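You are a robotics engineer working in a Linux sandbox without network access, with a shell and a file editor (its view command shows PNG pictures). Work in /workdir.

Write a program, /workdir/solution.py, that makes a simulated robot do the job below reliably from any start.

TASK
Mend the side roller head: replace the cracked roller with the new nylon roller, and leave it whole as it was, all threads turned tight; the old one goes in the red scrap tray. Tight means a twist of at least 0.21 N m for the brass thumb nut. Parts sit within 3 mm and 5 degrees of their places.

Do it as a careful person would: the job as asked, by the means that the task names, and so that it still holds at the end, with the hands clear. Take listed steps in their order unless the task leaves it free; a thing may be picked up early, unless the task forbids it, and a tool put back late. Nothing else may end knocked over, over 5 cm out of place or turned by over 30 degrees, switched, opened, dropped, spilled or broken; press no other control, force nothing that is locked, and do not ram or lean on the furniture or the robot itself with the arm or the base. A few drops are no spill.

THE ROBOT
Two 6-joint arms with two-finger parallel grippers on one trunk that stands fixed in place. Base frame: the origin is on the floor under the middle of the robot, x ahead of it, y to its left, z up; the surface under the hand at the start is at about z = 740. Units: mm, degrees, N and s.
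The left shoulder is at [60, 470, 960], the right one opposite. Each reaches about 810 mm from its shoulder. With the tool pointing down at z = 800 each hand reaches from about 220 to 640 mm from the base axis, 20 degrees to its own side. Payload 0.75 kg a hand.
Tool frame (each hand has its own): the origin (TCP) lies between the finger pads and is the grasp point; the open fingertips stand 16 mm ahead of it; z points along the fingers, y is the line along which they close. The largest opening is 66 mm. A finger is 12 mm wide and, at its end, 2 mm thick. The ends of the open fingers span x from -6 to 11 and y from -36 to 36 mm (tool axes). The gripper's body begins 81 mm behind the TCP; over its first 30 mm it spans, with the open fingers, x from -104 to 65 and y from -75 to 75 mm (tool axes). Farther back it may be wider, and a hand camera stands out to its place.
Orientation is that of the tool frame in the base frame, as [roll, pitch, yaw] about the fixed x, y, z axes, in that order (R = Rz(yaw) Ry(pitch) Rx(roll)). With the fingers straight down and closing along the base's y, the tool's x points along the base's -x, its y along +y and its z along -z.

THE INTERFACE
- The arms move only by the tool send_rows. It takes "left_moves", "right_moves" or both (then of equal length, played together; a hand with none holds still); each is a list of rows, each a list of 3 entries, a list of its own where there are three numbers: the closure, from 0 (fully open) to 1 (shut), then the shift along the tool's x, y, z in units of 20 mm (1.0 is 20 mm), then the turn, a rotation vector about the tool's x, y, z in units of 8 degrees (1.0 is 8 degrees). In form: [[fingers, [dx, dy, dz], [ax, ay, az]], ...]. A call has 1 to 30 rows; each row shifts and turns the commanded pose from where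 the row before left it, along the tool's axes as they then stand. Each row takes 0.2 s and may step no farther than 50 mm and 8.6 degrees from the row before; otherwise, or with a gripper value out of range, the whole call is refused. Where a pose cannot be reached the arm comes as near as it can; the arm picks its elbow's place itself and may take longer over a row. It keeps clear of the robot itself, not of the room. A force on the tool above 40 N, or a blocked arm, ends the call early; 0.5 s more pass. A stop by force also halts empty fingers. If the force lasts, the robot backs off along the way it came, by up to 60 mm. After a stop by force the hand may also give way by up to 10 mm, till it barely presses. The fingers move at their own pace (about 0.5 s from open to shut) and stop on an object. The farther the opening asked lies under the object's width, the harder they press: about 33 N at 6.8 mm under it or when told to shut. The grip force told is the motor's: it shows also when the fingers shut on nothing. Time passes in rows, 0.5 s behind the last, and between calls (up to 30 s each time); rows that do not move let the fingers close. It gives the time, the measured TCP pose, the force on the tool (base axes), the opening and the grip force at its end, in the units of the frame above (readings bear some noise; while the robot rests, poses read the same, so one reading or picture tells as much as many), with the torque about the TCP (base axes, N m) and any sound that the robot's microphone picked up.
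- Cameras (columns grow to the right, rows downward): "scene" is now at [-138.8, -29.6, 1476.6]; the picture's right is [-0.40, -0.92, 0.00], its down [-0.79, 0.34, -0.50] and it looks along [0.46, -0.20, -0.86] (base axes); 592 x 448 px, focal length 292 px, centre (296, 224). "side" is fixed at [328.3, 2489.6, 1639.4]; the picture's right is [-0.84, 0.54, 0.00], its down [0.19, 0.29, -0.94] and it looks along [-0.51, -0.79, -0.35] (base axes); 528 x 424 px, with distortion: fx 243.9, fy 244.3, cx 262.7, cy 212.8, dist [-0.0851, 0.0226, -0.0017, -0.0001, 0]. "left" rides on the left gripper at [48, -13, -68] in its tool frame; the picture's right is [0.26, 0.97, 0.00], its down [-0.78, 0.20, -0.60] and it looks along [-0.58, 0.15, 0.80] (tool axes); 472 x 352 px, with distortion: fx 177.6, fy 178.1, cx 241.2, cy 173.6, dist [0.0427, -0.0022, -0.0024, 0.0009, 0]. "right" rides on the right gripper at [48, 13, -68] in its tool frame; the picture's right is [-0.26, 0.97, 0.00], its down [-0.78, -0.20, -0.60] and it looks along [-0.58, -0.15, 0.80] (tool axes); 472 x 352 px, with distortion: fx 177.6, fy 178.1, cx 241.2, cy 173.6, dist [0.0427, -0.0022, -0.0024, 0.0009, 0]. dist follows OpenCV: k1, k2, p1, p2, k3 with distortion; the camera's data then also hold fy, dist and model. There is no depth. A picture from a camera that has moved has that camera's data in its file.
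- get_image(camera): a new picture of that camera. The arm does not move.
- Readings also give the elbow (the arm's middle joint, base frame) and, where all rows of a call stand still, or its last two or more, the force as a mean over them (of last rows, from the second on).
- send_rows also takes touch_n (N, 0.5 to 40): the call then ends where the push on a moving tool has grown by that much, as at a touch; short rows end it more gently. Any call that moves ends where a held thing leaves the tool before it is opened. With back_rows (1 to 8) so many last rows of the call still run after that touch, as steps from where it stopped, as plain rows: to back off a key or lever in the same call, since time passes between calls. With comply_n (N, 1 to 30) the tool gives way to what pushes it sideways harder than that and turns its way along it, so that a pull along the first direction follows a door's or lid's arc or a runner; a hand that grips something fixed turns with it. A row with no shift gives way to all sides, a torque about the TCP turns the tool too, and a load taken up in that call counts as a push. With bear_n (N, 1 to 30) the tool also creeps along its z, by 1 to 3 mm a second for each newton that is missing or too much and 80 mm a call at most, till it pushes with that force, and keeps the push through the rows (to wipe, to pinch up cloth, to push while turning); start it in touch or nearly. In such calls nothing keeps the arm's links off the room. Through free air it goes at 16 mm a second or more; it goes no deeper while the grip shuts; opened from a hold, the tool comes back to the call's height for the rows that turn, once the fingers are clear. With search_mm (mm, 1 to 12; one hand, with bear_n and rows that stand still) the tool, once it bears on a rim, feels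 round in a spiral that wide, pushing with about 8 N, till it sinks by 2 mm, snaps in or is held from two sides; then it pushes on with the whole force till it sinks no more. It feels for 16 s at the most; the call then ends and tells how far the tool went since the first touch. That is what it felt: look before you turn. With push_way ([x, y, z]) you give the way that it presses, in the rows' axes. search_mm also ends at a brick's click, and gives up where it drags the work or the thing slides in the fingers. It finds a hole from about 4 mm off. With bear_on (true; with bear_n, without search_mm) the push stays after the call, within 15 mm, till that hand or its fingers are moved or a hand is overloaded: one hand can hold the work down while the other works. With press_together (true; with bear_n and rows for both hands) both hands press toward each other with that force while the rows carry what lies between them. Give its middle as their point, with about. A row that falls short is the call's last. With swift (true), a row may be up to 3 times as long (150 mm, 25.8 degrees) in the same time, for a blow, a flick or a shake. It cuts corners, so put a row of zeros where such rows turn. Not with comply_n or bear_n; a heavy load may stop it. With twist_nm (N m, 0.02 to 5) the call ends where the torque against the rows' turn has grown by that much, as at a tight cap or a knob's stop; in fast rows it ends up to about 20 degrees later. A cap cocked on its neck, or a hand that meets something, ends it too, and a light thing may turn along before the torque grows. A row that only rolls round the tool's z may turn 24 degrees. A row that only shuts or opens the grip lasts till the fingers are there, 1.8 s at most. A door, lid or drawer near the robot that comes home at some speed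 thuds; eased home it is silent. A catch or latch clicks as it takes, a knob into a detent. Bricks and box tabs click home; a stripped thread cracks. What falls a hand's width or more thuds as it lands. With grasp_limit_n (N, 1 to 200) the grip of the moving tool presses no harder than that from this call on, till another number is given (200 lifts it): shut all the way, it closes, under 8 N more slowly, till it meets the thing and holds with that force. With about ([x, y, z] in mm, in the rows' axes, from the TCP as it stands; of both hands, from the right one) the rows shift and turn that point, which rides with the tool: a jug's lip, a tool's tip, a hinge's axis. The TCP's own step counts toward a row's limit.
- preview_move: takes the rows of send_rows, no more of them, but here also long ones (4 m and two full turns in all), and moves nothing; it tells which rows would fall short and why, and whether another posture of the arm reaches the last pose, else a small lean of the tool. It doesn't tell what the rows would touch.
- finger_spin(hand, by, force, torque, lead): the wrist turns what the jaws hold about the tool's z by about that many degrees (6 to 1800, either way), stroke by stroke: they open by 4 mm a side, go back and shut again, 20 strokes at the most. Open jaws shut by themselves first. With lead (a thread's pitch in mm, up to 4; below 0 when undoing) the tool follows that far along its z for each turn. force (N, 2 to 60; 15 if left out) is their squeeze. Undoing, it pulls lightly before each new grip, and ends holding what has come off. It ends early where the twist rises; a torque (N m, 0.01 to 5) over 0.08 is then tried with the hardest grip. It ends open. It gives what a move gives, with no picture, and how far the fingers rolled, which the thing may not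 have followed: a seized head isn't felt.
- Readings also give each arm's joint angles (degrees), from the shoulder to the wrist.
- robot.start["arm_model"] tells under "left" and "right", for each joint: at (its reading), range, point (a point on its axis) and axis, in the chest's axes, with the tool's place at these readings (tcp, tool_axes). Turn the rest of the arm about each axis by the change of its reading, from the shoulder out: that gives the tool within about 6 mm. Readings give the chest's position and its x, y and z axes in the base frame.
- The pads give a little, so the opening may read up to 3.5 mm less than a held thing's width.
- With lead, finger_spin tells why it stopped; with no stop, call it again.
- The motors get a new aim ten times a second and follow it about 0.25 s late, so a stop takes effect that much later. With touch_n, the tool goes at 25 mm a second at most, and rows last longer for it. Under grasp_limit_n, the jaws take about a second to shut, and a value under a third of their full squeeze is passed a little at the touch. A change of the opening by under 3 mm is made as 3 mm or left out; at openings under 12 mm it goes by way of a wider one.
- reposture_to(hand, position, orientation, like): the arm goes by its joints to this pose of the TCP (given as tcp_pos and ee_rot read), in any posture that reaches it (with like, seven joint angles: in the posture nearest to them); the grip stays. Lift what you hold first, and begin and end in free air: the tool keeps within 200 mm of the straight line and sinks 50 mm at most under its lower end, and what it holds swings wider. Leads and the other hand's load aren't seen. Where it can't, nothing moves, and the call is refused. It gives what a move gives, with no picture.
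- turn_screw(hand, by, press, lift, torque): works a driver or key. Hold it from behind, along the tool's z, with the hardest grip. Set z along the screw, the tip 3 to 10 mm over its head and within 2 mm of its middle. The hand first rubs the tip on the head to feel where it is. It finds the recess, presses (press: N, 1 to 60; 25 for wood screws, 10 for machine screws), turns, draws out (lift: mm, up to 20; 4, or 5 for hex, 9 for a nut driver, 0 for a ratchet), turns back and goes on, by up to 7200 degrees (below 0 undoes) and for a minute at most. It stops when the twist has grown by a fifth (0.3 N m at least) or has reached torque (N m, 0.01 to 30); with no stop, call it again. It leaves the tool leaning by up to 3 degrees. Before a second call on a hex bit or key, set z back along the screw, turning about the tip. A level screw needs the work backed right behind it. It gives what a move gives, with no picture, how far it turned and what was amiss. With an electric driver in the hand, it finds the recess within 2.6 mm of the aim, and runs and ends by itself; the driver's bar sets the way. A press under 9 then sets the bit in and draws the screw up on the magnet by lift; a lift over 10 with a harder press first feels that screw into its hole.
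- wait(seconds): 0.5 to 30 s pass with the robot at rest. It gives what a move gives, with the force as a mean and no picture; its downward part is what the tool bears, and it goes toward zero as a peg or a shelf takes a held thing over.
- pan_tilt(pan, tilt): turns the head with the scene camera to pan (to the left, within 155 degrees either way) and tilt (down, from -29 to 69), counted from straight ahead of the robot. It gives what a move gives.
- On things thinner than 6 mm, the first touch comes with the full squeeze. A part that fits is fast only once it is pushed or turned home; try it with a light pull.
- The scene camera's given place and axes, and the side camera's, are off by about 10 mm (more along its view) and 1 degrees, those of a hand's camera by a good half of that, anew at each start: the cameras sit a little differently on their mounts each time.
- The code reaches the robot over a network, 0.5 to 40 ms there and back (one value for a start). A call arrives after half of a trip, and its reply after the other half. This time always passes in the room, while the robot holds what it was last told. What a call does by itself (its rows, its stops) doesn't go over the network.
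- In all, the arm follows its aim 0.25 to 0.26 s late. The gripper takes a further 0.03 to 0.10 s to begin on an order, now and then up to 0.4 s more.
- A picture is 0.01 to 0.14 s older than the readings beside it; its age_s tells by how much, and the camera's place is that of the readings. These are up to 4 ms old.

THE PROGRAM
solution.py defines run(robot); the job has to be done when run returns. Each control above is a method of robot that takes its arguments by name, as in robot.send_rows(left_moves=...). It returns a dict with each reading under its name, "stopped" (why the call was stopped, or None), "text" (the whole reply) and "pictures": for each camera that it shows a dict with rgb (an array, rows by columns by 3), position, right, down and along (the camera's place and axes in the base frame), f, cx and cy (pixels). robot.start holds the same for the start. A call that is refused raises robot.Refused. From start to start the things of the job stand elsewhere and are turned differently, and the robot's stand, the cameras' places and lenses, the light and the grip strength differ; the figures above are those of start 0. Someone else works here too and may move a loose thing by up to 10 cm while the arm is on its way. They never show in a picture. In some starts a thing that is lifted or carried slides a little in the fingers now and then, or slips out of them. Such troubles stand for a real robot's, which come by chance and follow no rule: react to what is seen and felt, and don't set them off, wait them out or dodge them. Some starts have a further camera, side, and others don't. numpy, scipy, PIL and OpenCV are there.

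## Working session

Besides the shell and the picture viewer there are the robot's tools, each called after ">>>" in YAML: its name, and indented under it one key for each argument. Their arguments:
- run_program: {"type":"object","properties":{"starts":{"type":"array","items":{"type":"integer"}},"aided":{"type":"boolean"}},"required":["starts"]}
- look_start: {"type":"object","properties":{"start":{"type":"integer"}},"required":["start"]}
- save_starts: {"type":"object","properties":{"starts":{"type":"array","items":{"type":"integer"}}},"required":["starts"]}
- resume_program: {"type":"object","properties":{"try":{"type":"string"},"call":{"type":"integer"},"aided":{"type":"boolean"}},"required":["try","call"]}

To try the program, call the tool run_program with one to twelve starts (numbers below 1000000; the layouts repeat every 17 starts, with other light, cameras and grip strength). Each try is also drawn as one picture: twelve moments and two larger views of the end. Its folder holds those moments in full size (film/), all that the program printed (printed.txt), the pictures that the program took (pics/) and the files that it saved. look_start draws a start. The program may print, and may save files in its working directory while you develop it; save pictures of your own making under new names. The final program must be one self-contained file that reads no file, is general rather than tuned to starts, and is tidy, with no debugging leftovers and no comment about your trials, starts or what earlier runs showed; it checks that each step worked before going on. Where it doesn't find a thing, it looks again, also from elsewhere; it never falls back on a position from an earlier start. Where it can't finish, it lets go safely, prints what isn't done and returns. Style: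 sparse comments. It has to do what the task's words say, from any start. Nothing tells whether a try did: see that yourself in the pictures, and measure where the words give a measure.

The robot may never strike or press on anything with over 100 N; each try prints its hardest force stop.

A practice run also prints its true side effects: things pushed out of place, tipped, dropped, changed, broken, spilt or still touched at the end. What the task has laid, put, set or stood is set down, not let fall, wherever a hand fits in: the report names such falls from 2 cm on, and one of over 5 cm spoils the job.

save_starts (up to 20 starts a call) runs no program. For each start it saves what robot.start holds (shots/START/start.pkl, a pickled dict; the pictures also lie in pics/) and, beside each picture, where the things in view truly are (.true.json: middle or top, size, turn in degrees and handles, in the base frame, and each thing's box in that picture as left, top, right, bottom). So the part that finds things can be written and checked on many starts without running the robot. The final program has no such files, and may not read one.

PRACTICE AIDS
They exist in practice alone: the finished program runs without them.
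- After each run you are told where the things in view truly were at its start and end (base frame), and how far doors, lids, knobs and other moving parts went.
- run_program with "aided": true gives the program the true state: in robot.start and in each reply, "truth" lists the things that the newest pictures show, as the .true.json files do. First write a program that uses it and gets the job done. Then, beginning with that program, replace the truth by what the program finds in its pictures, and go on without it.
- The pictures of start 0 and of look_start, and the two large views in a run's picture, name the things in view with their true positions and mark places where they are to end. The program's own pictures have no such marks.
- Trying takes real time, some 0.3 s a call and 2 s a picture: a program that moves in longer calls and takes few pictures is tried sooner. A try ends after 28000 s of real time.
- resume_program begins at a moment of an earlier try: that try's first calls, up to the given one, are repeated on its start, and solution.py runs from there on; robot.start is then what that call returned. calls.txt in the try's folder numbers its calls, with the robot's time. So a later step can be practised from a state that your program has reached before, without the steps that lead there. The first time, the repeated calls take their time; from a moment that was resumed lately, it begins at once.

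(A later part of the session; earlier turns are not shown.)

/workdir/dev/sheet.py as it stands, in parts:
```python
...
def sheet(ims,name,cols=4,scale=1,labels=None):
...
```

```bash
cd /workdir; cat src/d_job.py
```

```text
# ---------------------------------------------------------------- parts

PITCH = 1.25
THREAD_TOP = 112.
FIRM = .38
OVER_HEAD = 134.
HEAD = Box((-28, -113, 0), (28, 113, 121))
FOOT = Box((-42, -150, 0), (42, 150, 16))
TRAY = Box((-62, -72, 0), (62, 72, 30))
PLATFORM = Box((-300, -700, 0), (200, 700, 100))


def brass(r, g, b):
    return (r > 1.9 * b) & (g > 1.45 * b) & (g > .58 * r) & (r > 1.1 * g)


def red(r, g, b):
    return (r > 1.9 * g) & (r > 1.9 * b) & (g < 1.4 * b)


def golden(c):
    return c[0] > 1.6 * c[2]


def yellowed(c):
    return c[0] > 1.2 * c[2]


def grey(c):
    return c[0] < 1.4 * c[2]


def dark(c):
    return c.max() < .8


def white(c):
    return c.min() > 1.1


def gripper(width):
    """Points on the hull of the fingers, the gripper's body and the camera, in the tool frame."""
    fingers = [(x, side * min(width / 2 + 2 + .43 * back, 75), 16 - back) for back in range(0, 100, 12)
               for side in (-1, 1) for x in (-2 - .37 * back, 3, 8 + .2 * back)]
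    body = [(x, y, -81) for x in np.linspace(-104, 65, 8) for y in np.linspace(-75, 75, 7)]
    return np.array(fingers + body + [(x, y, -55) for x in (35, 65) for y in (-35, 0, 35)])


class Part:
    """A part: how it is gripped, how its colour compares with the bench's, its seat and where it is now."""

    def __init__(self, name, shape, tips, width, looks, seat, rim):
        self.name, self.shape, self.tips, self.width, self.looks = name, shape, tips, width, looks
        self.seat, self.rim, self.pose, self.on_head = seat, rim, seat, True
        self.opening = min(width + 20, 66)

    def grasp(self, lean):
        return shift(z=self.tips + 6) @ pointing(lean) @ shift(z=-10)

    def hull(self):
        x, y, z = self.shape.hi
        if self.shape is BAR:
            return np.array([(a, b, z / 2) for a in np.linspace(-x, x, 12) for b in (-y, y)])
        return Lathe.circle(x, z / 2)[0][::3]


def thumb_nut(name, y):
    return Part(name, NUT, 7, 29, golden, shift(0, y, 105), 119)


def tie_bar():
    return Part('tie bar', BAR, 5, 28, grey, shift(z=93) @ yawed(-90), 119)


def steel_roller(y):
    return Part('steel roller', STEEL, 13, 45.5, dark, shift(0, y, 64), 119 if y else 105)


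def nylon_roller(y):
    return Part('nylon roller', NYLON, 27, 42, white, shift(0, y, 24), 119 if y else 105)


# ---------------------------------------------------------------- the job

class Job:
    def __init__(self, robot):
        self.robot = robot
        self.arms = self.left, self.right = Arm(robot, 'left'), Arm(robot, 'right')
        self.nuts = [thumb_nut('right thumb nut', POSTS[0]), thumb_nut('left thumb nut', POSTS[2])]
        self.bar = tie_bar()
        self.steels, self.nylons = [steel_roller(y) for y in POSTS], [nylon_roller(y) for y in POSTS]
        self.parts = self.nylons + self.steels + [self.bar] + self.nuts
        self.tray = self.active = None

    # ---- seeing

    def head_bodies(self, but=None):
        return [(BASE, shift())] + [(p.shape, p.pose) for p in self.parts if p.on_head and p is not but]

    def covers(self, arm, T=None, but=None):
        """What hides things in the picture: the held part and, given its pose T, the head."""
        held = [(arm.load.shape, inv(arm.mount) @ arm.held)] if arm.load else []
        return held + [(shape, T @ pose) for shape, pose in (self.head_bodies(but) if T is not None else [])]

    def observe(self, arm):
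        """Take a picture; measure the held part and correct the arm's model from what shows of the head."""
        view = arm.look()
        if arm.load:
            self.measure_load(arm, view)
        T, A = arm.expect(view)
        for slide in (0, 14):
            fit = Fit(view, T, A @ arm.cov @ A.T, self.head_bodies(), self.covers(arm), slide)
            view.anchored = fit.quality > .6 and fit.count > 120 and fit.surprise < 7
            if view.anchored:
                arm.learn(fit.x, fit.cov, A)
                break
        view.T = inv(arm.camera(view))
        return view

    def measure_load(self, arm, view):
        yaw = .5 if arm.load.shape is BAR else .01
        for slide, cov in ((0, spread(1.5, 1, 1.5, 2, 4, yaw)), (24, spread(5, 1, 5, 2, 10, yaw))):
            fit = Fit(view, inv(arm.mount) @ arm.held, cov, [(arm.load.shape, shift())], slide=slide)
            if fit.quality > .55:
                arm.held = arm.mount @ fit.T
                return

    def calibrate(self, arm):
        """Measure where the hand camera really sits."""
        for aim in ((380, 250), (330, 330), (420, 200)):
            self.travel(arm, arm.vantage([aim[0], aim[1] * np.sign(arm.shoulder()[1]), 0], 260, 10))
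            views = []
            for width in (18, 66):
                arm.grip(width)
                views.append(arm.look())
            arm.mount, quality = find_mount(views, arm.given)
            if quality > .8:
                return
        raise Failed(f'the {arm.side} camera does not make out its fingers')

    def find_head(self, arm, aims):
        """Look for two brass nuts at the right distance with the head's outline under them."""
        for aim in aims:
            self.travel(arm, arm.vantage([*aim, 60], 280, 28))
            view = arm.look()
            T, eye = inv(arm.camera(view)), arm.camera(view)[:3, 3]
            nuts = [view.on_plane(T, blob.mean(0), 118) for blob in view.blobs(brass, 25)[:8]]
            for p, q in combinations(nuts, 2):
                row = (q - p) * np.sign(q[1] - p[1])
                if not 130 < np.linalg.norm(row) < 220:
                    continue
                middle = eye + ((p + q) / 2 - eye) * 170 / np.linalg.norm(row)
                fit = Fit(view, T @ shift(*middle) @ yawed(bearing(row) - 90), spread(5, 5, 8, 3, 3, 3),
                          [(shape, shift(z=-118) @ pose) for shape, pose in self.head_bodies()],
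                          reaches=(8, 6, 4, 3, 2, 2))
                if fit.quality > .55:
                    arm.anchor(view, fit.T @ shift(z=-118))
                    self.travel(arm, arm.vantage([0, 0, 60], 200, 25))
                    view = self.observe(arm)
                    if view.anchored:
                        return view
                    raise Failed(f'the {arm.side} camera has lost sight of the head')
        raise Failed('the roller head is not to be seen')

    def find_cracked(self, view):
        """The post whose nylon roller has yellowed."""
        yellow = []
        for roller in self.nylons:
            uv = outline(view, view.T @ roller.seat, [(NYLON, shift())], self.covers(self.right, view.T, roller))[1]
            r, g, b = np.median(view.colours((uv + uv.mean(0)) / 2), 0) if len(uv) > 10 else np.ones(3)
            yellow.append((r + g) / (2 * b))
        if max(yellow) < 1.2 * np.median(yellow):
            raise Failed('none of the rollers looks cracked')
        return int(np.argmax(yellow))

    def find_tray(self, arm):
        aims = [(0, -230), (0, -380), (-130, -300), (0, 230), (-180, 0)]
        aims = aims if self.tray is None else [self.tray[:2, 3]] + aims
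        for _ in range(8):
            self.travel(arm, arm.vantage([*aims.pop(0), 0], 230, 20))
            view = self.observe(arm)
            for blob in view.blobs(red, 400)[:2]:
                middle, sides, angle = cv2.minAreaRect(view.on_plane(view.T, blob, 22)[:, :2].astype(np.float32))
                if 105 < min(sides) < 150 and 125 < max(sides) < 175:
                    self.tray = shift(*middle) @ yawed(angle + 90 * (sides[0] > sides[1]))
                    return
                if 50 < min(sides) and max(sides) < 200 and np.hypot(*middle) < 500:
                    aims.insert(0, np.array(middle) + 25 * unit(middle - arm.shoulder()[:2]))
            if not aims:
                break
        raise Failed('the scrap tray is not to be seen')

    def fit_part(self, arm, view, part, place, slide=0, scatter=5):
        """The part's pose near that place, and how well it shows there; None where it does not."""
        cov = spread(scatter, scatter, 3, 1, 1, 4 if part.shape is BAR else .01)
        bodies = [(part.shape, shift())]
        fit = Fit(view, view.T @ place, cov, bodies, self.covers(arm, view.T, part), slide)
        if fit.quality < .5:
            return None, 0
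        pose = inv(view.T) @ fit.T
        whole = len(silhouette(fit.T, bodies))
        others = [p for p in self.parts if p is not part and p.shape is part.shape]
        if fit.count < .4 * whole or not part.looks(tint(view, fit.uv)) or any(apart(p.pose, pose) < 20 for p in others):
            return None, 0
        return pose, fit.quality

    def spot(self, arm, view, part, radius):
        """Search this picture for the loose part, up to the radius from its last place."""
        last = upright(part.pose) @ shift(z=-part.pose[2, 3])
        pose, quality = self.fit_part(arm, view, part, last, 10)
        if quality < .68 and radius:
            grid = range(-radius, radius + 1, 50)
            yaws = range(-90, 90, 10) if part.shape is BAR else [0]
            nodes = [shift(x, y) @ last @ yawed(yaw) for x in grid for y in grid for yaw in yaws]
            places = sweep(view, view.T, (part.shape, shift()), nodes, self.covers(arm, view.T))
            fits = [self.fit_part(arm, view, part, place) for place in places]
            pose, quality = max(fits + [(None, 0)], key=lambda entry: entry[1])
        if quality >= .68:
            part.pose = upright(pose)
        return quality >= .68

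    def locate(self, arm, part):
        """Look for a loose part at its last place, then all around."""
        x, y = part.pose[:2, 3]
        for dx, dy, distance in ((0, 0, 150), (0, 0, 270), (0, 130, 270), (0, -130, 270), (130, 0, 270), (-100, 0, 270)):
            self.travel(arm, arm.vantage([x + dx, y + dy, 10], distance, 12))
            if self.spot(arm, self.observe(arm), part, 250):
                return
        raise Failed(f'the {part.name} is not to be seen')

    def find_new(self, part):
        aims = [(self.left, -70, 200), (self.left, 80, 230), (self.left, -130, 40), (self.left, -60, 380),
                (self.right, -120, -100), (self.right, 100, 0), (self.right, -100, -300)]
        for arm, x, y in aims:
            self.travel(arm, arm.vantage([x, y, 0], 290, 15))
            part.pose = shift(x, y)
            if self.spot(arm, self.observe(arm), part, 300):
                return
        raise Failed('the new nylon roller is not to be seen')

    def seated(self, arm, view, part, slack=2.):
        cov = spread(1.5, 1.5, 3, 1, 1, 1 if part.shape is BAR else .01)
        fit = Fit(view, view.T @ part.seat, cov, [(part.shape, shift())], self.covers(arm, view.T, part))
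        return fit.quality > .5 and np.linalg.norm(fit.x[:3]) < slack

    # ---- planning

    def room(self, arm, points, but):
        """The least distance from the points to the things on the bench."""
        things = [(HEAD, shift()), (FOOT, shift()), (PLATFORM, inv(arm.head) @ shift(z=BENCH_Z))]
        things += [(p.shape, p.pose) for p in self.parts if p is not but and not p.on_head]
        things += [] if self.tray is None else [(TRAY, self.tray)]
        return min(shape.distance(apply(inv(pose), points)).min() for shape, pose in things)

    def turned(self, arm, part, pose):
        return pose if part.shape is BAR else arm.facing(pose[:3, 3])

    def lean_for(self, arm, part, pose, height):
        """The least lean with which the arm holds the part at that height over the pose."""
        above = shift(z=height - pose[2, 3]) @ pose
        return next((lean for lean in range(46) if arm.stretch(above @ part.grasp(lean)) <= SPAN), 90)

    def nearer(self, part, pose):
        return min(self.arms, key=lambda arm: arm.stretch(self.turned(arm, part, pose) @ part.grasp(0)))

    def plan_pick(self, arm, part, least):
        """The loose part's frame and the lean for a grip that is in reach and clear of everything else."""
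        start = self.turned(arm, part, part.pose)
        yaws = (0,) if part.shape is BAR else (0, 25, -25, 50, -50, 75, -75)
        choices = [(lean - least + abs(yaw) / 5, yaw, lean) for yaw in yaws for lean in range(least, 41, 2)]
        for margin in (12, 4):
            for _, yaw, lean in sorted(choices):
                grasp = start @ yawed(yaw) @ part.grasp(lean)
                if (arm.stretch(shift(z=40) @ grasp) <= SPAN
                        and self.room(arm, apply(grasp, gripper(part.opening)), part) > margin):
                    return start @ yawed(yaw), lean
        raise Failed(f'the {part.name} lies where the {arm.side} hand cannot take it')

    def free_places(self, arm, part, near, users):
        """Places on the bench for the held part, the nearest first, that all users reach."""
        grid = [shift(x, y) for x in range(-220, -79, 20) for y in range(-320, 301, 20)]
        for place in sorted(grid, key=lambda place: apart(place, near)):
            place = self.turned(arm, part, place @ yawed(bearing(part.seat[:, 0])))
            grasp = place @ inv(arm.held)
            if (arm.stretch(shift(z=OVER_HEAD) @ grasp) <= SPAN - 5
                    and all(self.lean_for(user, part, self.turned(user, part, place), 100) <= 5 for user in users)
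                    and self.room(arm, apply(place, part.hull()), part) > 45
                    and self.room(arm, apply(grasp, gripper(part.opening)), part) > 18):
                yield place

    # ---- moving

    def park(self, arm):
        side = np.sign(arm.shoulder()[1])
        self.travel(arm, arm.facing(apply(inv(arm.head), [260, 350 * side, BENCH_Z + 260])) @ pointing(0))
        self.active = None

    def travel(self, arm, goal):
        """Go up, over everything that stands on the bench, and down to the goal."""
        if self.active not in (None, arm):
            self.park(self.active)
        self.active = arm
        low = [[0, 0, 20]] if not arm.load else apply(arm.held, arm.load.hull() * [1, 1, 0])
        path = []
        for pose in (arm.pose(), goal):
            rise = OVER_HEAD - apply(pose, low)[:, 2].min()
            if rise > 0 and apart(arm.pose(), goal) > 25:
                path.append(arm.within_reach(shift(z=rise) @ pose))
        if arm.go(*path, goal):
            raise Failed(f'the {arm.side} arm has met something on its way')

    def clasp(self, arm, part, pose):
        """Shut the fingers on the part. False if they do not hold it."""
        if abs(arm.grip(0) - part.width) > 4:
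            arm.grip(part.opening)
            return False
        arm.load, arm.held = part, inv(arm.pose()) @ pose
        part.on_head = False
        return True

    def let_go(self, arm, pose, on_head=False):
        part, arm.load = arm.load, None
        part.pose, part.on_head = pose, on_head
        arm.grip(part.opening)

    def rise(self, arm, height):
        arm.go(arm.within_reach(shift(z=height) @ arm.pose()), step=12)

    def reach_for(self, arm, part, grasp, over):
        """Bring the open fingers down around a part on the head."""
        self.travel(arm, arm.within_reach(shift(z=over + 50 - part.tips - part.pose[2, 3]) @ grasp))
        arm.grip(part.opening)
        self.observe(arm)
        arm.go(shift(z=max(over + 12 - part.tips - part.pose[2, 3], 24)) @ grasp, step=12)
        if not self.observe(arm).anchored:
            raise Failed(f'the {arm.side} camera has lost sight of the head')
        arm.go(shift(z=20) @ grasp, step=8, lead=1)
        if not arm.glide(grasp):
            raise Failed(f'something is in the way of the {part.name}')

    def draw_off(self, arm, part):
        """Lift the held part straight up off its post."""
        pose = upright(arm.pose() @ arm.held)
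        clear = shift(*(part.seat - pose)[:2, 3], part.rim + 14 - pose[2, 3]) @ pose @ inv(arm.held)
        for _ in range(4):
            arm.go(clear, step=6)
            if (arm.pose() @ arm.held)[2, 3] > part.rim + 6:
                self.observe(arm)
                return
        raise Failed(f'the {part.name} does not come off its post')

    def take_off(self, arm, part):
        pose = self.turned(arm, part, part.seat)
        lean = self.lean_for(arm, part, pose, part.rim + 20)
        for _ in range(3):
            self.reach_for(arm, part, pose @ part.grasp(lean), part.rim)
            if self.clasp(arm, part, pose):
                return self.draw_off(arm, part)
        raise Failed(f'the fingers find no hold on the {part.name}')

    def pick_up(self, arm, part, least=0):
        for _ in range(5):
            self.locate(arm, part)
            pose, lean = self.plan_pick(arm, part, least)
            self.travel(arm, shift(z=40) @ pose @ part.grasp(lean))
            arm.grip(part.opening)
            if not self.spot(arm, self.observe(arm), part, 0) or apart(part.pose, pose) > 10:
                continue
            pose = part.pose if part.shape is BAR else shift(*gap(pose, part.pose)[:3]) @ pose
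            arm.go(shift(z=20) @ pose @ part.grasp(lean), step=8, lead=1)
            if arm.glide(pose @ part.grasp(lean)) and self.clasp(arm, part, pose):
                self.rise(arm, 30)
                self.observe(arm)
                return
            self.rise(arm, 60)
        raise Failed(f'the fingers find no hold on the {part.name}')

    def lower(self, arm, pose, within=2.):
        """Lower the held part toward the pose until it bears on something; give its height over the pose."""
        height = (arm.pose() @ arm.held)[2, 3] - pose[2, 3]
        for _ in range(6):
            touched = arm.go(shift(z=-8) @ pose @ inv(arm.held), step=4, lead=0, touch_n=4)
            before, height = height, (arm.pose() @ arm.held)[2, 3] - pose[2, 3]
            if touched and height < within or before - height < 1:
                break
        return height

    def set_down(self, arm, place):
        """Stand the held part at the place. False if it meets something higher up."""
        self.travel(arm, shift(z=40) @ place @ inv(arm.held))
        self.observe(arm)
        arm.go(shift(z=15) @ place @ inv(arm.held), step=10)
        if self.lower(arm, place, 4) > 6:
            self.rise(arm, 30)
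            return False
        self.let_go(arm, upright(arm.pose() @ arm.held))
        self.rise(arm, 45)
        return True

    def put_aside(self, arm, near, users=()):
        part = arm.load
        taken = []
        for place in self.free_places(arm, part, near, users):
            if any(apart(place, other) < 50 for other in taken):
                continue
            if self.set_down(arm, place):
                return
            taken.append(place)
        raise Failed(f'there is no room on the bench for the {part.name}')

    def slip_on(self, arm, part, rest):
        """Put the held part over its post and lower it to the height where it rests."""
        for _ in range(5):
            seat = self.turned(arm, part, part.seat)
            rim, bottom = shift(z=part.rim - seat[2, 3]) @ seat, shift(z=rest - seat[2, 3]) @ seat
            self.travel(arm, arm.within_reach(shift(z=45) @ rim @ inv(arm.held)))
            self.observe(arm)
            arm.go(shift(z=26) @ rim @ inv(arm.held), step=10)
            if not self.observe(arm).anchored:
                continue
            arm.glide(rim @ inv(arm.held), 4)
            height = self.lower(arm, bottom)
            for _ in range(3):
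                if height < 2:
                    return
                down = (-arm.pose()[2, :3]).tolist()
                arm.rows([STILL] * 5, bear_n=5, search_mm=3, push_way=down)
                before, height = height, self.lower(arm, bottom)
                if before - height < 2 or apart(arm.pose() @ arm.held, seat) > 4:
                    break
            if height < 2 and apart(arm.pose() @ arm.held, seat) < 4:
                return
            self.draw_off(arm, part)
        raise Failed(f'the {part.name} does not go onto its post')

    # ---- threads

    def strokes(self, arm, nut):
        """The grip in the middle of a stroke, the stroke's axis and half its sweep.

        A nearly upright hand just rolls. One that has to lean swings about the post, in short strokes."""
        pose = arm.facing(nut.seat[:3, 3])
        lean = self.lean_for(arm, nut, pose, THREAD_TOP)
        if lean <= 6:
            grasp = pose @ nut.grasp(lean)
            return grasp, grasp[:3, 2], 160
        return pose @ nut.grasp(self.lean_for(arm, nut, pose @ yawed(45), THREAD_TOP)), -UP, 45

    def swing(self, arm, nut, start, end, climb=0., **options):
        """Set the fingers, then turn the hand between two angles of the stroke. True if stopped early."""
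        grasp, axis, half = self.strokes(arm, nut)
        n = int(abs(end - start) / (24 if half > 90 else 7.5)) + 1
        poses = [shift(z=nut.pose[2, 3] - nut.seat[2, 3] + climb * i / n)
                 @ turn_about(apply(grasp, [0, 0, 10]), axis * (start + (end - start) * i / n)) @ grasp
                 for i in range(1, n + 1)]
        if half < 90:
            return arm.follow(poses, first=[STILL], **options)
        stopped = arm.rows([STILL] + [np.array([0, 0, -climb, 0, 0, end - start]) / n] * n, **options)
        if arm.width > nut.width + 5 and np.linalg.norm(gap(arm.pose(), poses[-1])[:3]) > 3:
            arm.go(poses[-1], lead=1)
        return stopped

    def stroke(self, arm, nut, start, end, press=0., **options):
        """Go back to the start with open fingers and turn the nut to the end. True if stopped early."""
        arm.closure = 1 - 42 / 66
        self.swing(arm, nut, self.angle(arm, nut), start)
        arm.closure = 1 - 18 / 66
        climb = np.clip(nut.pose[2, 3] + (start - end) / 360 * PITCH, nut.seat[2, 3], THREAD_TOP) - nut.pose[2, 3]
        stopped = self.swing(arm, nut, start, end, climb - press, **options)
        if abs(arm.width - nut.width) > 4:
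            raise Failed(f'the fingers find no hold on the {nut.name}')
        nut.pose = shift(z=climb) @ nut.pose
        return stopped

    def angle(self, arm, nut):
        grasp, axis, _ = self.strokes(arm, nut)
        return gap(grasp, arm.pose())[3:] @ axis

    def unscrew(self, arm, nut):
        grasp, _, half = self.strokes(arm, nut)
        self.reach_for(arm, nut, shift(z=nut.pose[2, 3] - nut.seat[2, 3]) @ grasp, nut.pose[2, 3] + 16)
        for turns in (6.3, 1, 1, 2, 2):
            for _ in range(int(np.ceil((360 * turns - half) / (2 * half)))):
                self.stroke(arm, nut, half, -half)
            self.stroke(arm, nut, half, 0)
            before = arm.pose()
            pull = np.r_[4 * before[2, :3], 0, 0, 0]
            arm.rows([pull] * 3 + [STILL])
            if arm.pose()[2, 3] > before[2, 3] + 3.5:
                nut.on_head = False
                arm.load, arm.held = nut, inv(before) @ arm.facing(nut.pose[:3, 3])
                return self.draw_off(arm, nut)
            arm.rows([-pull] * 3)
        raise Failed(f'the {nut.name} does not come off')

    def screw_down(self, arm, nut):
        grasp, _, half = self.strokes(arm, nut)
        self.reach_for(arm, nut, shift(z=nut.pose[2, 3] - nut.seat[2, 3]) @ grasp, nut.pose[2, 3] + 16)
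        for i in range(int(9 * 180 / half)):
            if self.stroke(arm, nut, -half, half, press=2 * (2 * i * half < 360), twist_nm=.15):
                break
        self.stroke(arm, nut, -30, -22)
        for _ in range(14):
            arm.rows([np.r_[0, 0, 0, -4 * arm.pose()[2, :3]], STILL])
            if arm.twist_felt() > FIRM:
                break
        arm.grip(42)
        nut.pose = nut.seat
        self.swing(arm, nut, self.angle(arm, nut), 0)
        self.rise(arm, 45)
        view = self.observe(arm)
        return self.seated(arm, view, nut)

    # ---- the steps

    def take(self, arm, part, least=0):
        if not part.on_head:
            self.pick_up(arm, part, least)
        elif part.shape is NUT:
            self.unscrew(arm, part)
        else:
            self.take_off(arm, part)

    def remove(self, part, near):
        arm = self.nearer(part, part.seat)
        self.take(arm, part)
        self.put_aside(arm, shift(*near))

    def scrap(self, part):
        arm = self.nearer(part, part.seat)
        self.take(arm, part)
        self.find_tray(arm)
        if not self.set_down(arm, arm.facing(self.tray[:3, 3] + 4 * UP)):
            raise Failed('something is in the way in the scrap tray')

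    def bring_near(self, part):
        """Have the other hand pass the part across the bench if its own hand cannot take it well."""
        arm = self.nearer(part, part.seat)
        other = self.left if arm is self.right else self.right
        if self.lean_for(arm, part, self.turned(arm, part, part.pose), 40) > 16:
            self.pick_up(other, part)
            self.put_aside(other, part.pose, [arm])

    def fit_on(self, part):
        arm = self.nearer(part, part.seat)
        rest = THREAD_TOP if part.shape is NUT else part.seat[2, 3]
        self.take(arm, part, self.lean_for(arm, part, self.turned(arm, part, part.seat), part.rim + 26))
        self.slip_on(arm, part, rest)
        self.let_go(arm, shift(z=rest - part.seat[2, 3]) @ part.seat, True)
        self.rise(arm, part.rim + 45 - rest - part.tips)
        if part.shape is NUT:
            self.screw_down(arm, part)

    def survey(self):
        self.calibrate(self.left)
        self.calibrate(self.right)
        view = self.find_head(self.right, [(470, -80), (470, -200), (450, 50), (380, -120), (560, -120), (470, -320)])
        post = self.find_cracked(view)
        self.old, self.new, self.steel = self.nylons[post], nylon_roller(POSTS[post]), self.steels[post]
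        self.old.name, self.old.looks = 'cracked roller', yellowed
        self.new.name, self.new.on_head = 'new nylon roller', False
        self.find_tray(self.right)
        self.left.head = self.right.head
        self.find_head(self.left, [(0, 0), (0, -70), (-50, 40), (50, -20)])
        self.find_new(self.new)
        self.parts.append(self.new)

    def steps(self):
        right_nut, left_nut = self.nuts
        return [('find the head, the tray and the new roller', self.survey),
                ('bring the new roller near', lambda: self.bring_near(self.new)),
                ('take off the left thumb nut', lambda: self.remove(left_nut, (-120, 180))),
                ('take off the right thumb nut', lambda: self.remove(right_nut, (-140, -100))),
                ('take off the tie bar', lambda: self.remove(self.bar, (-120, -280))),
                ('take off the steel roller', lambda: self.remove(self.steel, (-140, -20))),
                ('put the cracked roller in the scrap tray', lambda: self.scrap(self.old)),
                ('fit the new roller', lambda: self.fit_on(self.new)),
                ('refit the steel roller', lambda: self.fit_on(self.steel)),
                ('refit the tie bar', lambda: self.fit_on(self.bar)),
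                ('refit and tighten the right thumb nut', lambda: self.fit_on(right_nut)),
                ('refit and tighten the left thumb nut', lambda: self.fit_on(left_nut))]
```

```bash
cd /workdir; cat dev/harness.py dev/trace.py dev/sheet.py; ls runs; ls runs/018_start0
```

```text
# ================= development harness =================
import sys, time, pickle, traceback
np.set_printoptions(precision=2, suppress=True, linewidth=220)
LOG = []
T0 = time.time()


class Proxy:
    def __init__(s, robot):
        s._r = robot; s.start = robot.start; s.Refused = robot.Refused; s.n = 0; s.t = robot.start.get('time_s', 0); s.truth = None
        LOG.append(('start', {}, robot.start))

    def __getattr__(s, name):
        def f(**k):
            r = getattr(s._r, name)(**k); s.n += 1; s.t = r.get('time_s', s.t); s.truth = r.get('truth') or s.truth
            LOG.append((name, k, r)); return r
        return f


def dump(view, name, uv=None, agrees=None, scale=2):
    img = cv2.resize(view.rgb, None, fx=scale, fy=scale, interpolation=cv2.INTER_CUBIC)
    if uv is not None:
        for i, (u, v) in enumerate(uv):
            ok = agrees is None or agrees[i]
            cv2.circle(img, (int(round((u + .5) * scale - .5)), int(round((v + .5) * scale - .5))), 1, (0, 255, 0) if ok else (255, 0, 0), -1)
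    cv2.imwrite(name + '.jpg', img[..., ::-1])


def say(*a):
    print(f'[{ROBOT.n} t={ROBOT.t:.0f} r={time.time() - T0:.0f}]', *a, flush=True)


def wrap(robot, body):
    global ROBOT
    ROBOT = Proxy(robot); old = sys.stdout; sys.stdout = open('out.txt', 'w')
    try:
        body(ROBOT)
    except Exception:
        traceback.print_exc(file=sys.stdout); print(traceback.format_exc()[-300:], file=old)
    finally:
        sys.stdout.flush(); sys.stdout = old
        pickle.dump(LOG, open('log.pkl', 'wb'))


# ================= development tracing =================
import os, functools
DEPTH=[0]; FITS=[]
def short(x):
    if isinstance(x,Arm): return x.side[0].upper()
    if isinstance(x,Part): return x.name
    if isinstance(x,View): return 'view'+('' if getattr(x,'anchored',0) else '(free)')
    if isinstance(x,np.ndarray) and x.shape==(4,4): return str(np.round(x[:3,3],1))
    if isinstance(x,(float,np.floating)): return f'{x:.2f}'
    if isinstance(x,(tuple,list)): return '('+' '.join(short(y) for y in x[:3])+')'
    return str(x)
def state(arm):
    P=arm.pose(); s=f'tcp{P[:3,3].round(1)} w{arm.width}'
    if arm.load:
        Q=P@arm.held; s+=f' load{Q[:3,3].round(1)} tilt{rotvec(Q[:3,:3]@upright(Q)[:3,:3].T)[:2].round(1)}'+(f' yaw{bearing(Q[:,0]):.2f}' if arm.load.shape is BAR else '')
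    return s+f" F{arm.reply[arm.side+'_ft_force']} tw{arm.twist_felt():.2f}"
def truth_of(name,near):
    t=ROBOT.truth or []; t=t if isinstance(t,list) else t['things']
    return [(a['centre'],a['yaw'],a['tilt']) for a in t if name.split()[-2 if 'roller' in name else -1] in a['name'] and 'centre' in a and 'black' not in a['name']]
def traced(cls,name,post=None):
    f=getattr(cls,name)
    def g(self,*a,**k):
        DEPTH[0]+=1
        try: r=f(self,*a,**k)
        except Exception as e:
            say(' '*DEPTH[0]+name,*map(short,a),'RAISED',type(e).__name__,e); raise
        finally: DEPTH[0]-=1
        arm=self if isinstance(self,Arm) else next((x for x in a if isinstance(x,Arm)),None)
        say(' '*DEPTH[0]+name,*map(short,a),'->',short(r),*([post(self,a,r)] if post else [state(arm)] if arm else []))
        return r
    setattr(cls,name,g)
_fit=Fit.__init__
def fit_init(self,view,T,cov,bodies,*a,**k):
    _fit(self,view,T,cov,bodies,*a,**k); self.n=len(bodies); view.__dict__.setdefault('fits',[]).append(self)
Fit.__init__=fit_init
def show(view):
    F=[f for f in view.__dict__.get('fits',[]) if f.uv is not None]; G=[f for f in F if f.quality>.5] or F[-1:]
    view.__dict__.setdefault('no',ROBOT.n)
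    dump(view,f'v{view.no:03d}',np.vstack([f.uv for f in G]) if G else None,np.concatenate([f.agrees for f in G]) if G else None)
    new=F[view.__dict__.get('told',0):]; view.told=len(F)
    return ' | '.join(f"{'head' if f.n>1 else 'part'} q{f.quality:.2f} n{f.count} x{f.x.round(1)}" for f in sorted(new,key=lambda f:-f.quality)[:3])
traced(Job,'observe',lambda j,a,r:show(r))
traced(Job,'spot',lambda j,a,r:short(a[2].pose)+' '+show(a[1]))
traced(Job,'seated',lambda j,a,r:show(a[1]))
traced(Job,'find_tray',lambda j,a,r:short(j.tray))
traced(Job,'calibrate',lambda j,a,r:untwist(inv(a[0].given)@a[0].mount))
traced(Job,'find_head',lambda j,a,r:str(untwist(a[0].head))+str(a[0].errors[:6]))
for n in 'find_cracked plan_pick clasp draw_off lower set_down slip_on stroke unscrew screw_down let_go reach_for'.split(): traced(Job,n)
traced(Arm,'glide')
_rows=Arm.rows
def rows_(self,rows,**k):
    try: return _rows(self,rows,**k)
    finally:
        r=self.reply; e={a:b for a,b in r.items() if a not in ROBOT.start and a!='truth' and 'mean' not in a and 'allow' not in a}
        e={a:b for a,b in e.items() if not(a.startswith('stopped in') and ('touch_n' in k or 'twist_nm' in k) and 'grew' in b)}
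        if e: say('      NOTE',str(e)[:330],state(self) if 'search_mm' in k else '')
Arm.rows=rows_
def save(job,i):
    arms=job.arms
    for a in arms: a.robot=None
    job.robot=None
    import copyreg
    names={id(v):k for k,v in globals().items() if isinstance(v,(Box,Lathe)) or callable(v) and k in('golden','yellowed','grey','dark','white')}
    class P(pickle.Pickler):
        def persistent_id(s,o):
            if isinstance(o,type) and o.__name__ in('Job','Arm','Part'): return o.__name__
            return names.get(id(o))
    P(open(f'job{i}.pkl','wb')).dump(job)
    for a in arms: a.robot=ROBOT
    job.robot=ROBOT; say(f'===== checkpoint {i} call {CALL0+ROBOT.n}')
def restore(path):
    class U(pickle.Unpickler):
        def persistent_load(s,k): return globals()[k]
    job=U(open('/workdir/runs/'+path,'rb')).load(); job.robot=ROBOT
    for a in job.arms: a.robot=ROBOT; a.note(ROBOT.start)
    return job
def body(robot):
    job=restore(f'{FROM}/job{STEP}.pkl') if FROM else Job(robot)
    for i,(name,step) in enumerate(job.steps()):
        if i<STEP or i>=UNTIL: continue
        save(job,i); say('=====',name); step()
    save(job,UNTIL)
def run(robot): wrap(robot,body)
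import sys,pickle,numpy as np
from PIL import Image,ImageDraw
def pics(run):
    L=pickle.load(open(f'runs/{run}/log.pkl','rb'))
    out=[];last=None
    for i,(n,k,r) in enumerate(L):
        if 'left_tcp_pos' in r: last=r
        if n=='get_image':
            for c,p in r['pictures'].items(): out.append((i,c,p,last))
    return out
def sheet(ims,name,cols=4,scale=1,labels=None):
    h,w=ims[0].shape[:2]; w=int(w*scale);h=int(h*scale)
    rows=(len(ims)+cols-1)//cols
    W=Image.new('RGB',(w*cols,h*rows))
    for j,im in enumerate(ims):
        I=Image.fromarray(im).resize((w,h),Image.BICUBIC)
        ImageDraw.Draw(I).text((3,3),str(labels[j] if labels else j),fill=(255,255,0))
        W.paste(I,((j%cols)*w,(j//cols)*h))
    W.save(name)
if __name__=='__main__':
    P=pics(sys.argv[1])
    idx=eval(sys.argv[2]) if len(sys.argv)>2 else range(len(P))
    idx=[i for i in idx if i<len(P)]
    sheet([P[i][2]['rgb'] for i in idx],'tmp/sheet.png',int(sys.argv[3]) if len(sys.argv)>3 else 4,float(sys.argv[4]) if len(sys.argv)>4 else 1,idx)
    print(len(P))
002_start0
003_start0
003_start1
003_start12
003_start13
003_start14
003_start8
004_start0
005_start0
006_start0
007_start0
008_start0
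009_start0
010_start0
011_start0
012_start0
013_start0
014_start0
015_start2
015_start5
015_start6
015_start9
016_start5
016_start6
017_start5
018_start0
calls.txt
film
film.png
job0.pkl
job1.pkl
job2.pkl
job3.pkl
job4.pkl
log.pkl
out.txt
pics
printed.txt
solution.py
v015.jpg
v017.jpg
v022.jpg
v024.jpg
v027.jpg
v029.jpg
v054.jpg
v056.jpg
v064.jpg
v066.jpg
v093.jpg
v095.jpg
v102.jpg
v104.jpg
v113.jpg
```

```bash
cd /workdir; cut -c1-260 runs/018_start0/out.txt | grep -v ' stroke ' 
```

```text
[0 t=0 r=0] ===== checkpoint 0 call 0
[0 t=0 r=0] ===== find the head, the tray and the new roller
[5 t=5 r=5] calibrate L -> None [-1.44  3.    5.71 -0.31 -0.34 -0.08]
[11 t=11 r=10] calibrate R -> None [-0.42 -0.54 14.49 -0.16  0.08 -0.28]
[15 t=15 r=14]  observe R -> view head q0.81 n960 x[-2.  -1.2 -2.6 -0.4  0.2  0.1]
[15 t=15 r=14] find_head R ((470 -80) (470 -200) (450 50)) -> view [443.15 -17.13 740.    -0.07  -0.03   0.22][-0.3  -0.72  0.1   2.35  1.38  0.21]
[15 t=15 r=14] find_cracked view -> 1
[17 t=17 r=16]  observe R -> view head q0.85 n453 x[ 1.  -1.3 -0.7  0.1  0.1 -0.3]
[17 t=17 r=16] find_tray R -> None [  14.8 -277.6    0. ]
[22 t=24 r=21]  observe L -> view head q0.79 n974 x[-2.5  1.9 -0.   0.1  0.5 -0. ]
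[22 t=24 r=21] find_head L ((0 0) (0 -70) (-50 40)) -> view [449.35 -13.45 740.54  -0.03   0.07   0.72][ 0.58 -0.07  0.19 -3.13  1.13 -1.44]
[24 t=26 r=23] observe L -> view head q0.78 n710 x[ 0.   2.9 -3.9  0.3  0.1  0.1]
[24 t=26 r=24] spot L view new nylon roller 300 -> True [-106.2   72.3    0.9] part q0.92 n167 x[-2.4  0.9  0.9 -0.6 -0.2  0. ] | part q0.72 n46 x[ 0.6  4.8 -1.1 -0.1 -0.2 -0. ] | part q0.70 n46 x[-3.9 -0.1 -0.8 -0.1 -0.1  0. ]
[24 t=26 r=24] ===== checkpoint 1 call 24
[24 t=26 r=24] ===== bring the new roller near
[24 t=26 r=24] ===== checkpoint 2 call 24
[24 t=26 r=24] ===== take off the left thumb nut
[27 t=31 r=27]   observe L -> view head q0.87 n399 x[-1.2  1.7 -0.2  0.1  0.2 -0.1]
[29 t=32 r=28]   observe L -> view head q0.87 n374 x[-1.3  0.2 -1.6  0.   0.  -0.1]
[34 t=36 r=31]   glide [ -0.  85. 128.] -> True tcp[ -0.3  85.1 128.6] w49.0 F[4.9, -4.1, 0.6] tw0.00
[34 t=36 r=31]  reach_for L left thumb nut [ -0.  85. 128.] 121.00 -> None tcp[ -0.3  85.1 128.6] w49.0 F[4.9, -4.1, 0.6] tw0.00
[54 t=97 r=84]   observe L -> view head q0.90 n294 x[ 1.   0.1  0.5 -0.  -0.   0. ] | part q0.75 n72 x[-1.4 -0.8  1.9  0.1 -0.8  0. ]
[54 t=97 r=84]  draw_off L left thumb nut -> None tcp[ -0.6  84.2 157.1] w29.0 load[ -0.4  84.2 134.6] tilt[0.5 0.9] F[2.4, -1.9, -2.9] tw0.02
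[54 t=97 r=84] unscrew L left thumb nut -> None tcp[ -0.6  84.2 157.1] w29.0 load[ -0.4  84.2 134.6] tilt[0.5 0.9] F[2.4, -1.9, -2.9] tw0.02
[56 t=100 r=88]  observe L -> view part q0.77 n71 x[ 0.1 -0.   0.2 -0.2 -0.2  0. ] | head q0.74 n551 x[ 3.7 -2.1 -3.5  0.2 -0.  -0. ]
[58 t=103 r=91]       NOTE {'stopped in row 5 (left hand)': "the force on the tool changed by as much as was asked; the commanded pose now lies on the row's line, as far along as the tool got"} 
[58 t=103 r=91]  lower L [-120.  200.    0.] 4 -> 2.34 tcp[-119.1  199.3   24.7] w29.0 load[-118.6  199.     2.3] tilt[-0.2 -0.1] F[-0.5, 0.1, 4.2] tw-0.03
[59 t=104 r=91]  let_go L [-118.6  199.     2.3] -> None tcp[-119.1  199.3   24.8] w49.0 F[0.3, 1.2, 0.0] tw0.00
[60 t=105 r=92] set_down L [-120.  200.    0.] -> True tcp[-119.2  200.6   66.1] w49.0 F[-0.4, -0.4, -2.2] tw0.03
[60 t=105 r=92] ===== checkpoint 3 call 60
[60 t=105 r=92] ===== take off the right thumb nut
[64 t=112 r=97]   observe R -> view head q0.79 n411 x[-0.2 -1.4  4.5 -0.4  0.3 -0.2]
[66 t=114 r=98]   observe R -> view head q0.90 n397 x[-0.9 -0.4 -0.4  0.   0.1  0.1]
[72 t=119 r=101]   glide [  0. -85. 128.] -> True tcp[  0.6 -84.7 128.3] w49.0 F[0.6, 1.2, 1.6] tw-0.03
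[72 t=119 r=101]  reach_for R right thumb nut [  0. -85. 128.] 121.00 -> None tcp[  0.6 -84.7 128.3] w49.0 F[0.6, 1.2, 1.6] tw-0.03
[93 t=179 r=150]   observe R -> view head q0.84 n302 x[-0.2  0.3  0.5  0.   0.1  0.1] | part q0.79 n67 x[-0.6  0.1  1.5  0.1 -0.3 -0. ]
[93 t=179 r=150]  draw_off R right thumb nut -> None tcp[ -1.5 -86.2 156.8] w29.0 load[ -0.6 -85.3 137.1] tilt[-0.6  0.4] F[0.1, 1.8, -2.0] tw-0.02
[93 t=179 r=150] unscrew R right thumb nut -> None tcp[ -1.5 -86.2 156.8] w29.0 load[ -0.6 -85.3 137.1] tilt[-0.6  0.4] F[0.1, 1.8, -2.0] tw-0.02
[95 t=182 r=152]  observe R -> view part q0.76 n67 x[ 0.3 -0.1  0.4 -0.1 -0.   0. ] | head q0.73 n452 x[ 1.8  0.5 -0.5 -0.  -0.1 -0. ]
[97 t=185 r=155]       NOTE {'stopped in row 5 (right hand)': "the force on the tool changed by as much as was asked; the commanded pose now lies on the row's line, as far along as the tool got"} 
[97 t=185 r=155]  lower R [-120. -200.    0.] 4 -> 2.68 tcp[-122.4 -201.4   22. ] w29.0 load[-121.8 -200.6    2.7] tilt[-0.5  0.3] F[-1.3, -1.3, 2.9] tw0.03
[98 t=186 r=155]  let_go R [-121.8 -200.6    2.7] -> None tcp[-122.2 -201.4   22. ] w49.0 F[-0.4, -1.8, 0.4] tw-0.01
[99 t=187 r=156] set_down R [-120. -200.    0.] -> True tcp[-124.7 -202.3   63.4] w49.0 F[-0.1, -0.6, -1.6] tw0.02
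[99 t=187 r=156] ===== checkpoint 4 call 99
[99 t=187 r=156] ===== take off the tie bar
[102 t=192 r=159]  observe R -> view head q0.89 n517 x[-0.4 -0.2  1.6  0.1  0.1 -0.1]
[104 t=193 r=160]  observe R -> view head q0.93 n425 x[-0.   0.1 -0.2  0.   0.  -0. ]
[109 t=198 r=163]  glide [  0.   -1.2 113.9] -> True tcp[ -0.5  -1.5 110.8] w49.0 F[2.0, 1.8, 0.3] tw0.02
[109 t=198 r=163] reach_for R tie bar [  0.   -1.2 113.9] 119 -> None tcp[ -0.5  -1.5 110.8] w49.0 F[2.0, 1.8, 0.3] tw0.02
[110 t=199 r=164] clasp R tie bar [ 0.  0. 93.] -> True tcp[ -0.5  -1.6 110.7] w27.8 load[ 0.  0. 93.] tilt[ 0. -0.] yaw-90.00 F[0.2, -0.2, 2.7] tw-0.01
[113 t=202 r=169]  observe R -> view(free) part q0.95 n98 x[ 1.3 -0.6 -0.9  0.2 -5.7 -1. ] | head q0.69 n81 x[-0.6  0.   0.1 -0.   0.1  0. ] | head q0.69 n81 x[-0.6  0.   0.1 -0.   0.1  0. ]
[113 t=202 r=169] draw_off R tie bar -> None tcp[ -2.9  -2.2 151.6] w27.8 load[ -3.   -2.  132.9] tilt[-6.2 -0. ] yaw-89.98 F[-0.5, 0.5, -4.6] tw-0.04
Traceback (most recent call last):
  File "solution.py", line 1266, in wrap
    body(ROBOT)
    ~~~~^^^^^^^
  File "solution.py", line 1354, in body
    save(job,i); say('=====',name); step()
                                    ~~~~^^
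  File "solution.py", line 1220, in <lambda>
    ('take off the tie bar', lambda: self.remove(self.bar, (-120, -280))),
                                     ~~~~~~~~~~~^^^^^^^^^^^^^^^^^^^^^^^^
  File "solution.py", line 1173, in remove
    self.put_aside(arm, shift(*near))
    ~~~~~~~~~~~~~~^^^^^^^^^^^^^^^^^^^
  File "solution.py", line 1055, in put_aside
    raise Failed(f'there is no room on the bench for the {part.name}')
<run_path>.Failed: there is no room on the bench for the tie bar
```

```bash
cd /workdir; cat > dev/vs.py <<'E'
import sys,glob,cv2,numpy as np
run=sys.argv[1]; fs=sorted(glob.glob(f'runs/{run}/v*.jpg'))
sel=eval(sys.argv[2]) if len(sys.argv)>2 and sys.argv[2] else None
if sel is not None: fs=[f for f in fs if int(f[-7:-4]) in sel]
cols=int(sys.argv[3]) if len(sys.argv)>3 else 3; sc=float(sys.argv[4]) if len(sys.argv)>4 else .6
ims=[]
for f in fs:
    im=cv2.resize(cv2.imread(f),None,fx=sc,fy=sc,interpolation=cv2.INTER_AREA); cv2.putText(im,f[-7:-4],(4,16),0,.55,(0,255,255),2); ims.append(im)
while len(ims)%cols: ims.append(ims[0]*0)
cv2.imwrite('tmp/sheet.png',np.vstack([np.hstack(ims[i:i+cols]) for i in range(0,len(ims),cols)]))
E
python dev/vs.py 018_start0 "[29,54,56,64,66,93,102,104,113]" 3 .62
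```

```text
(no output)
```

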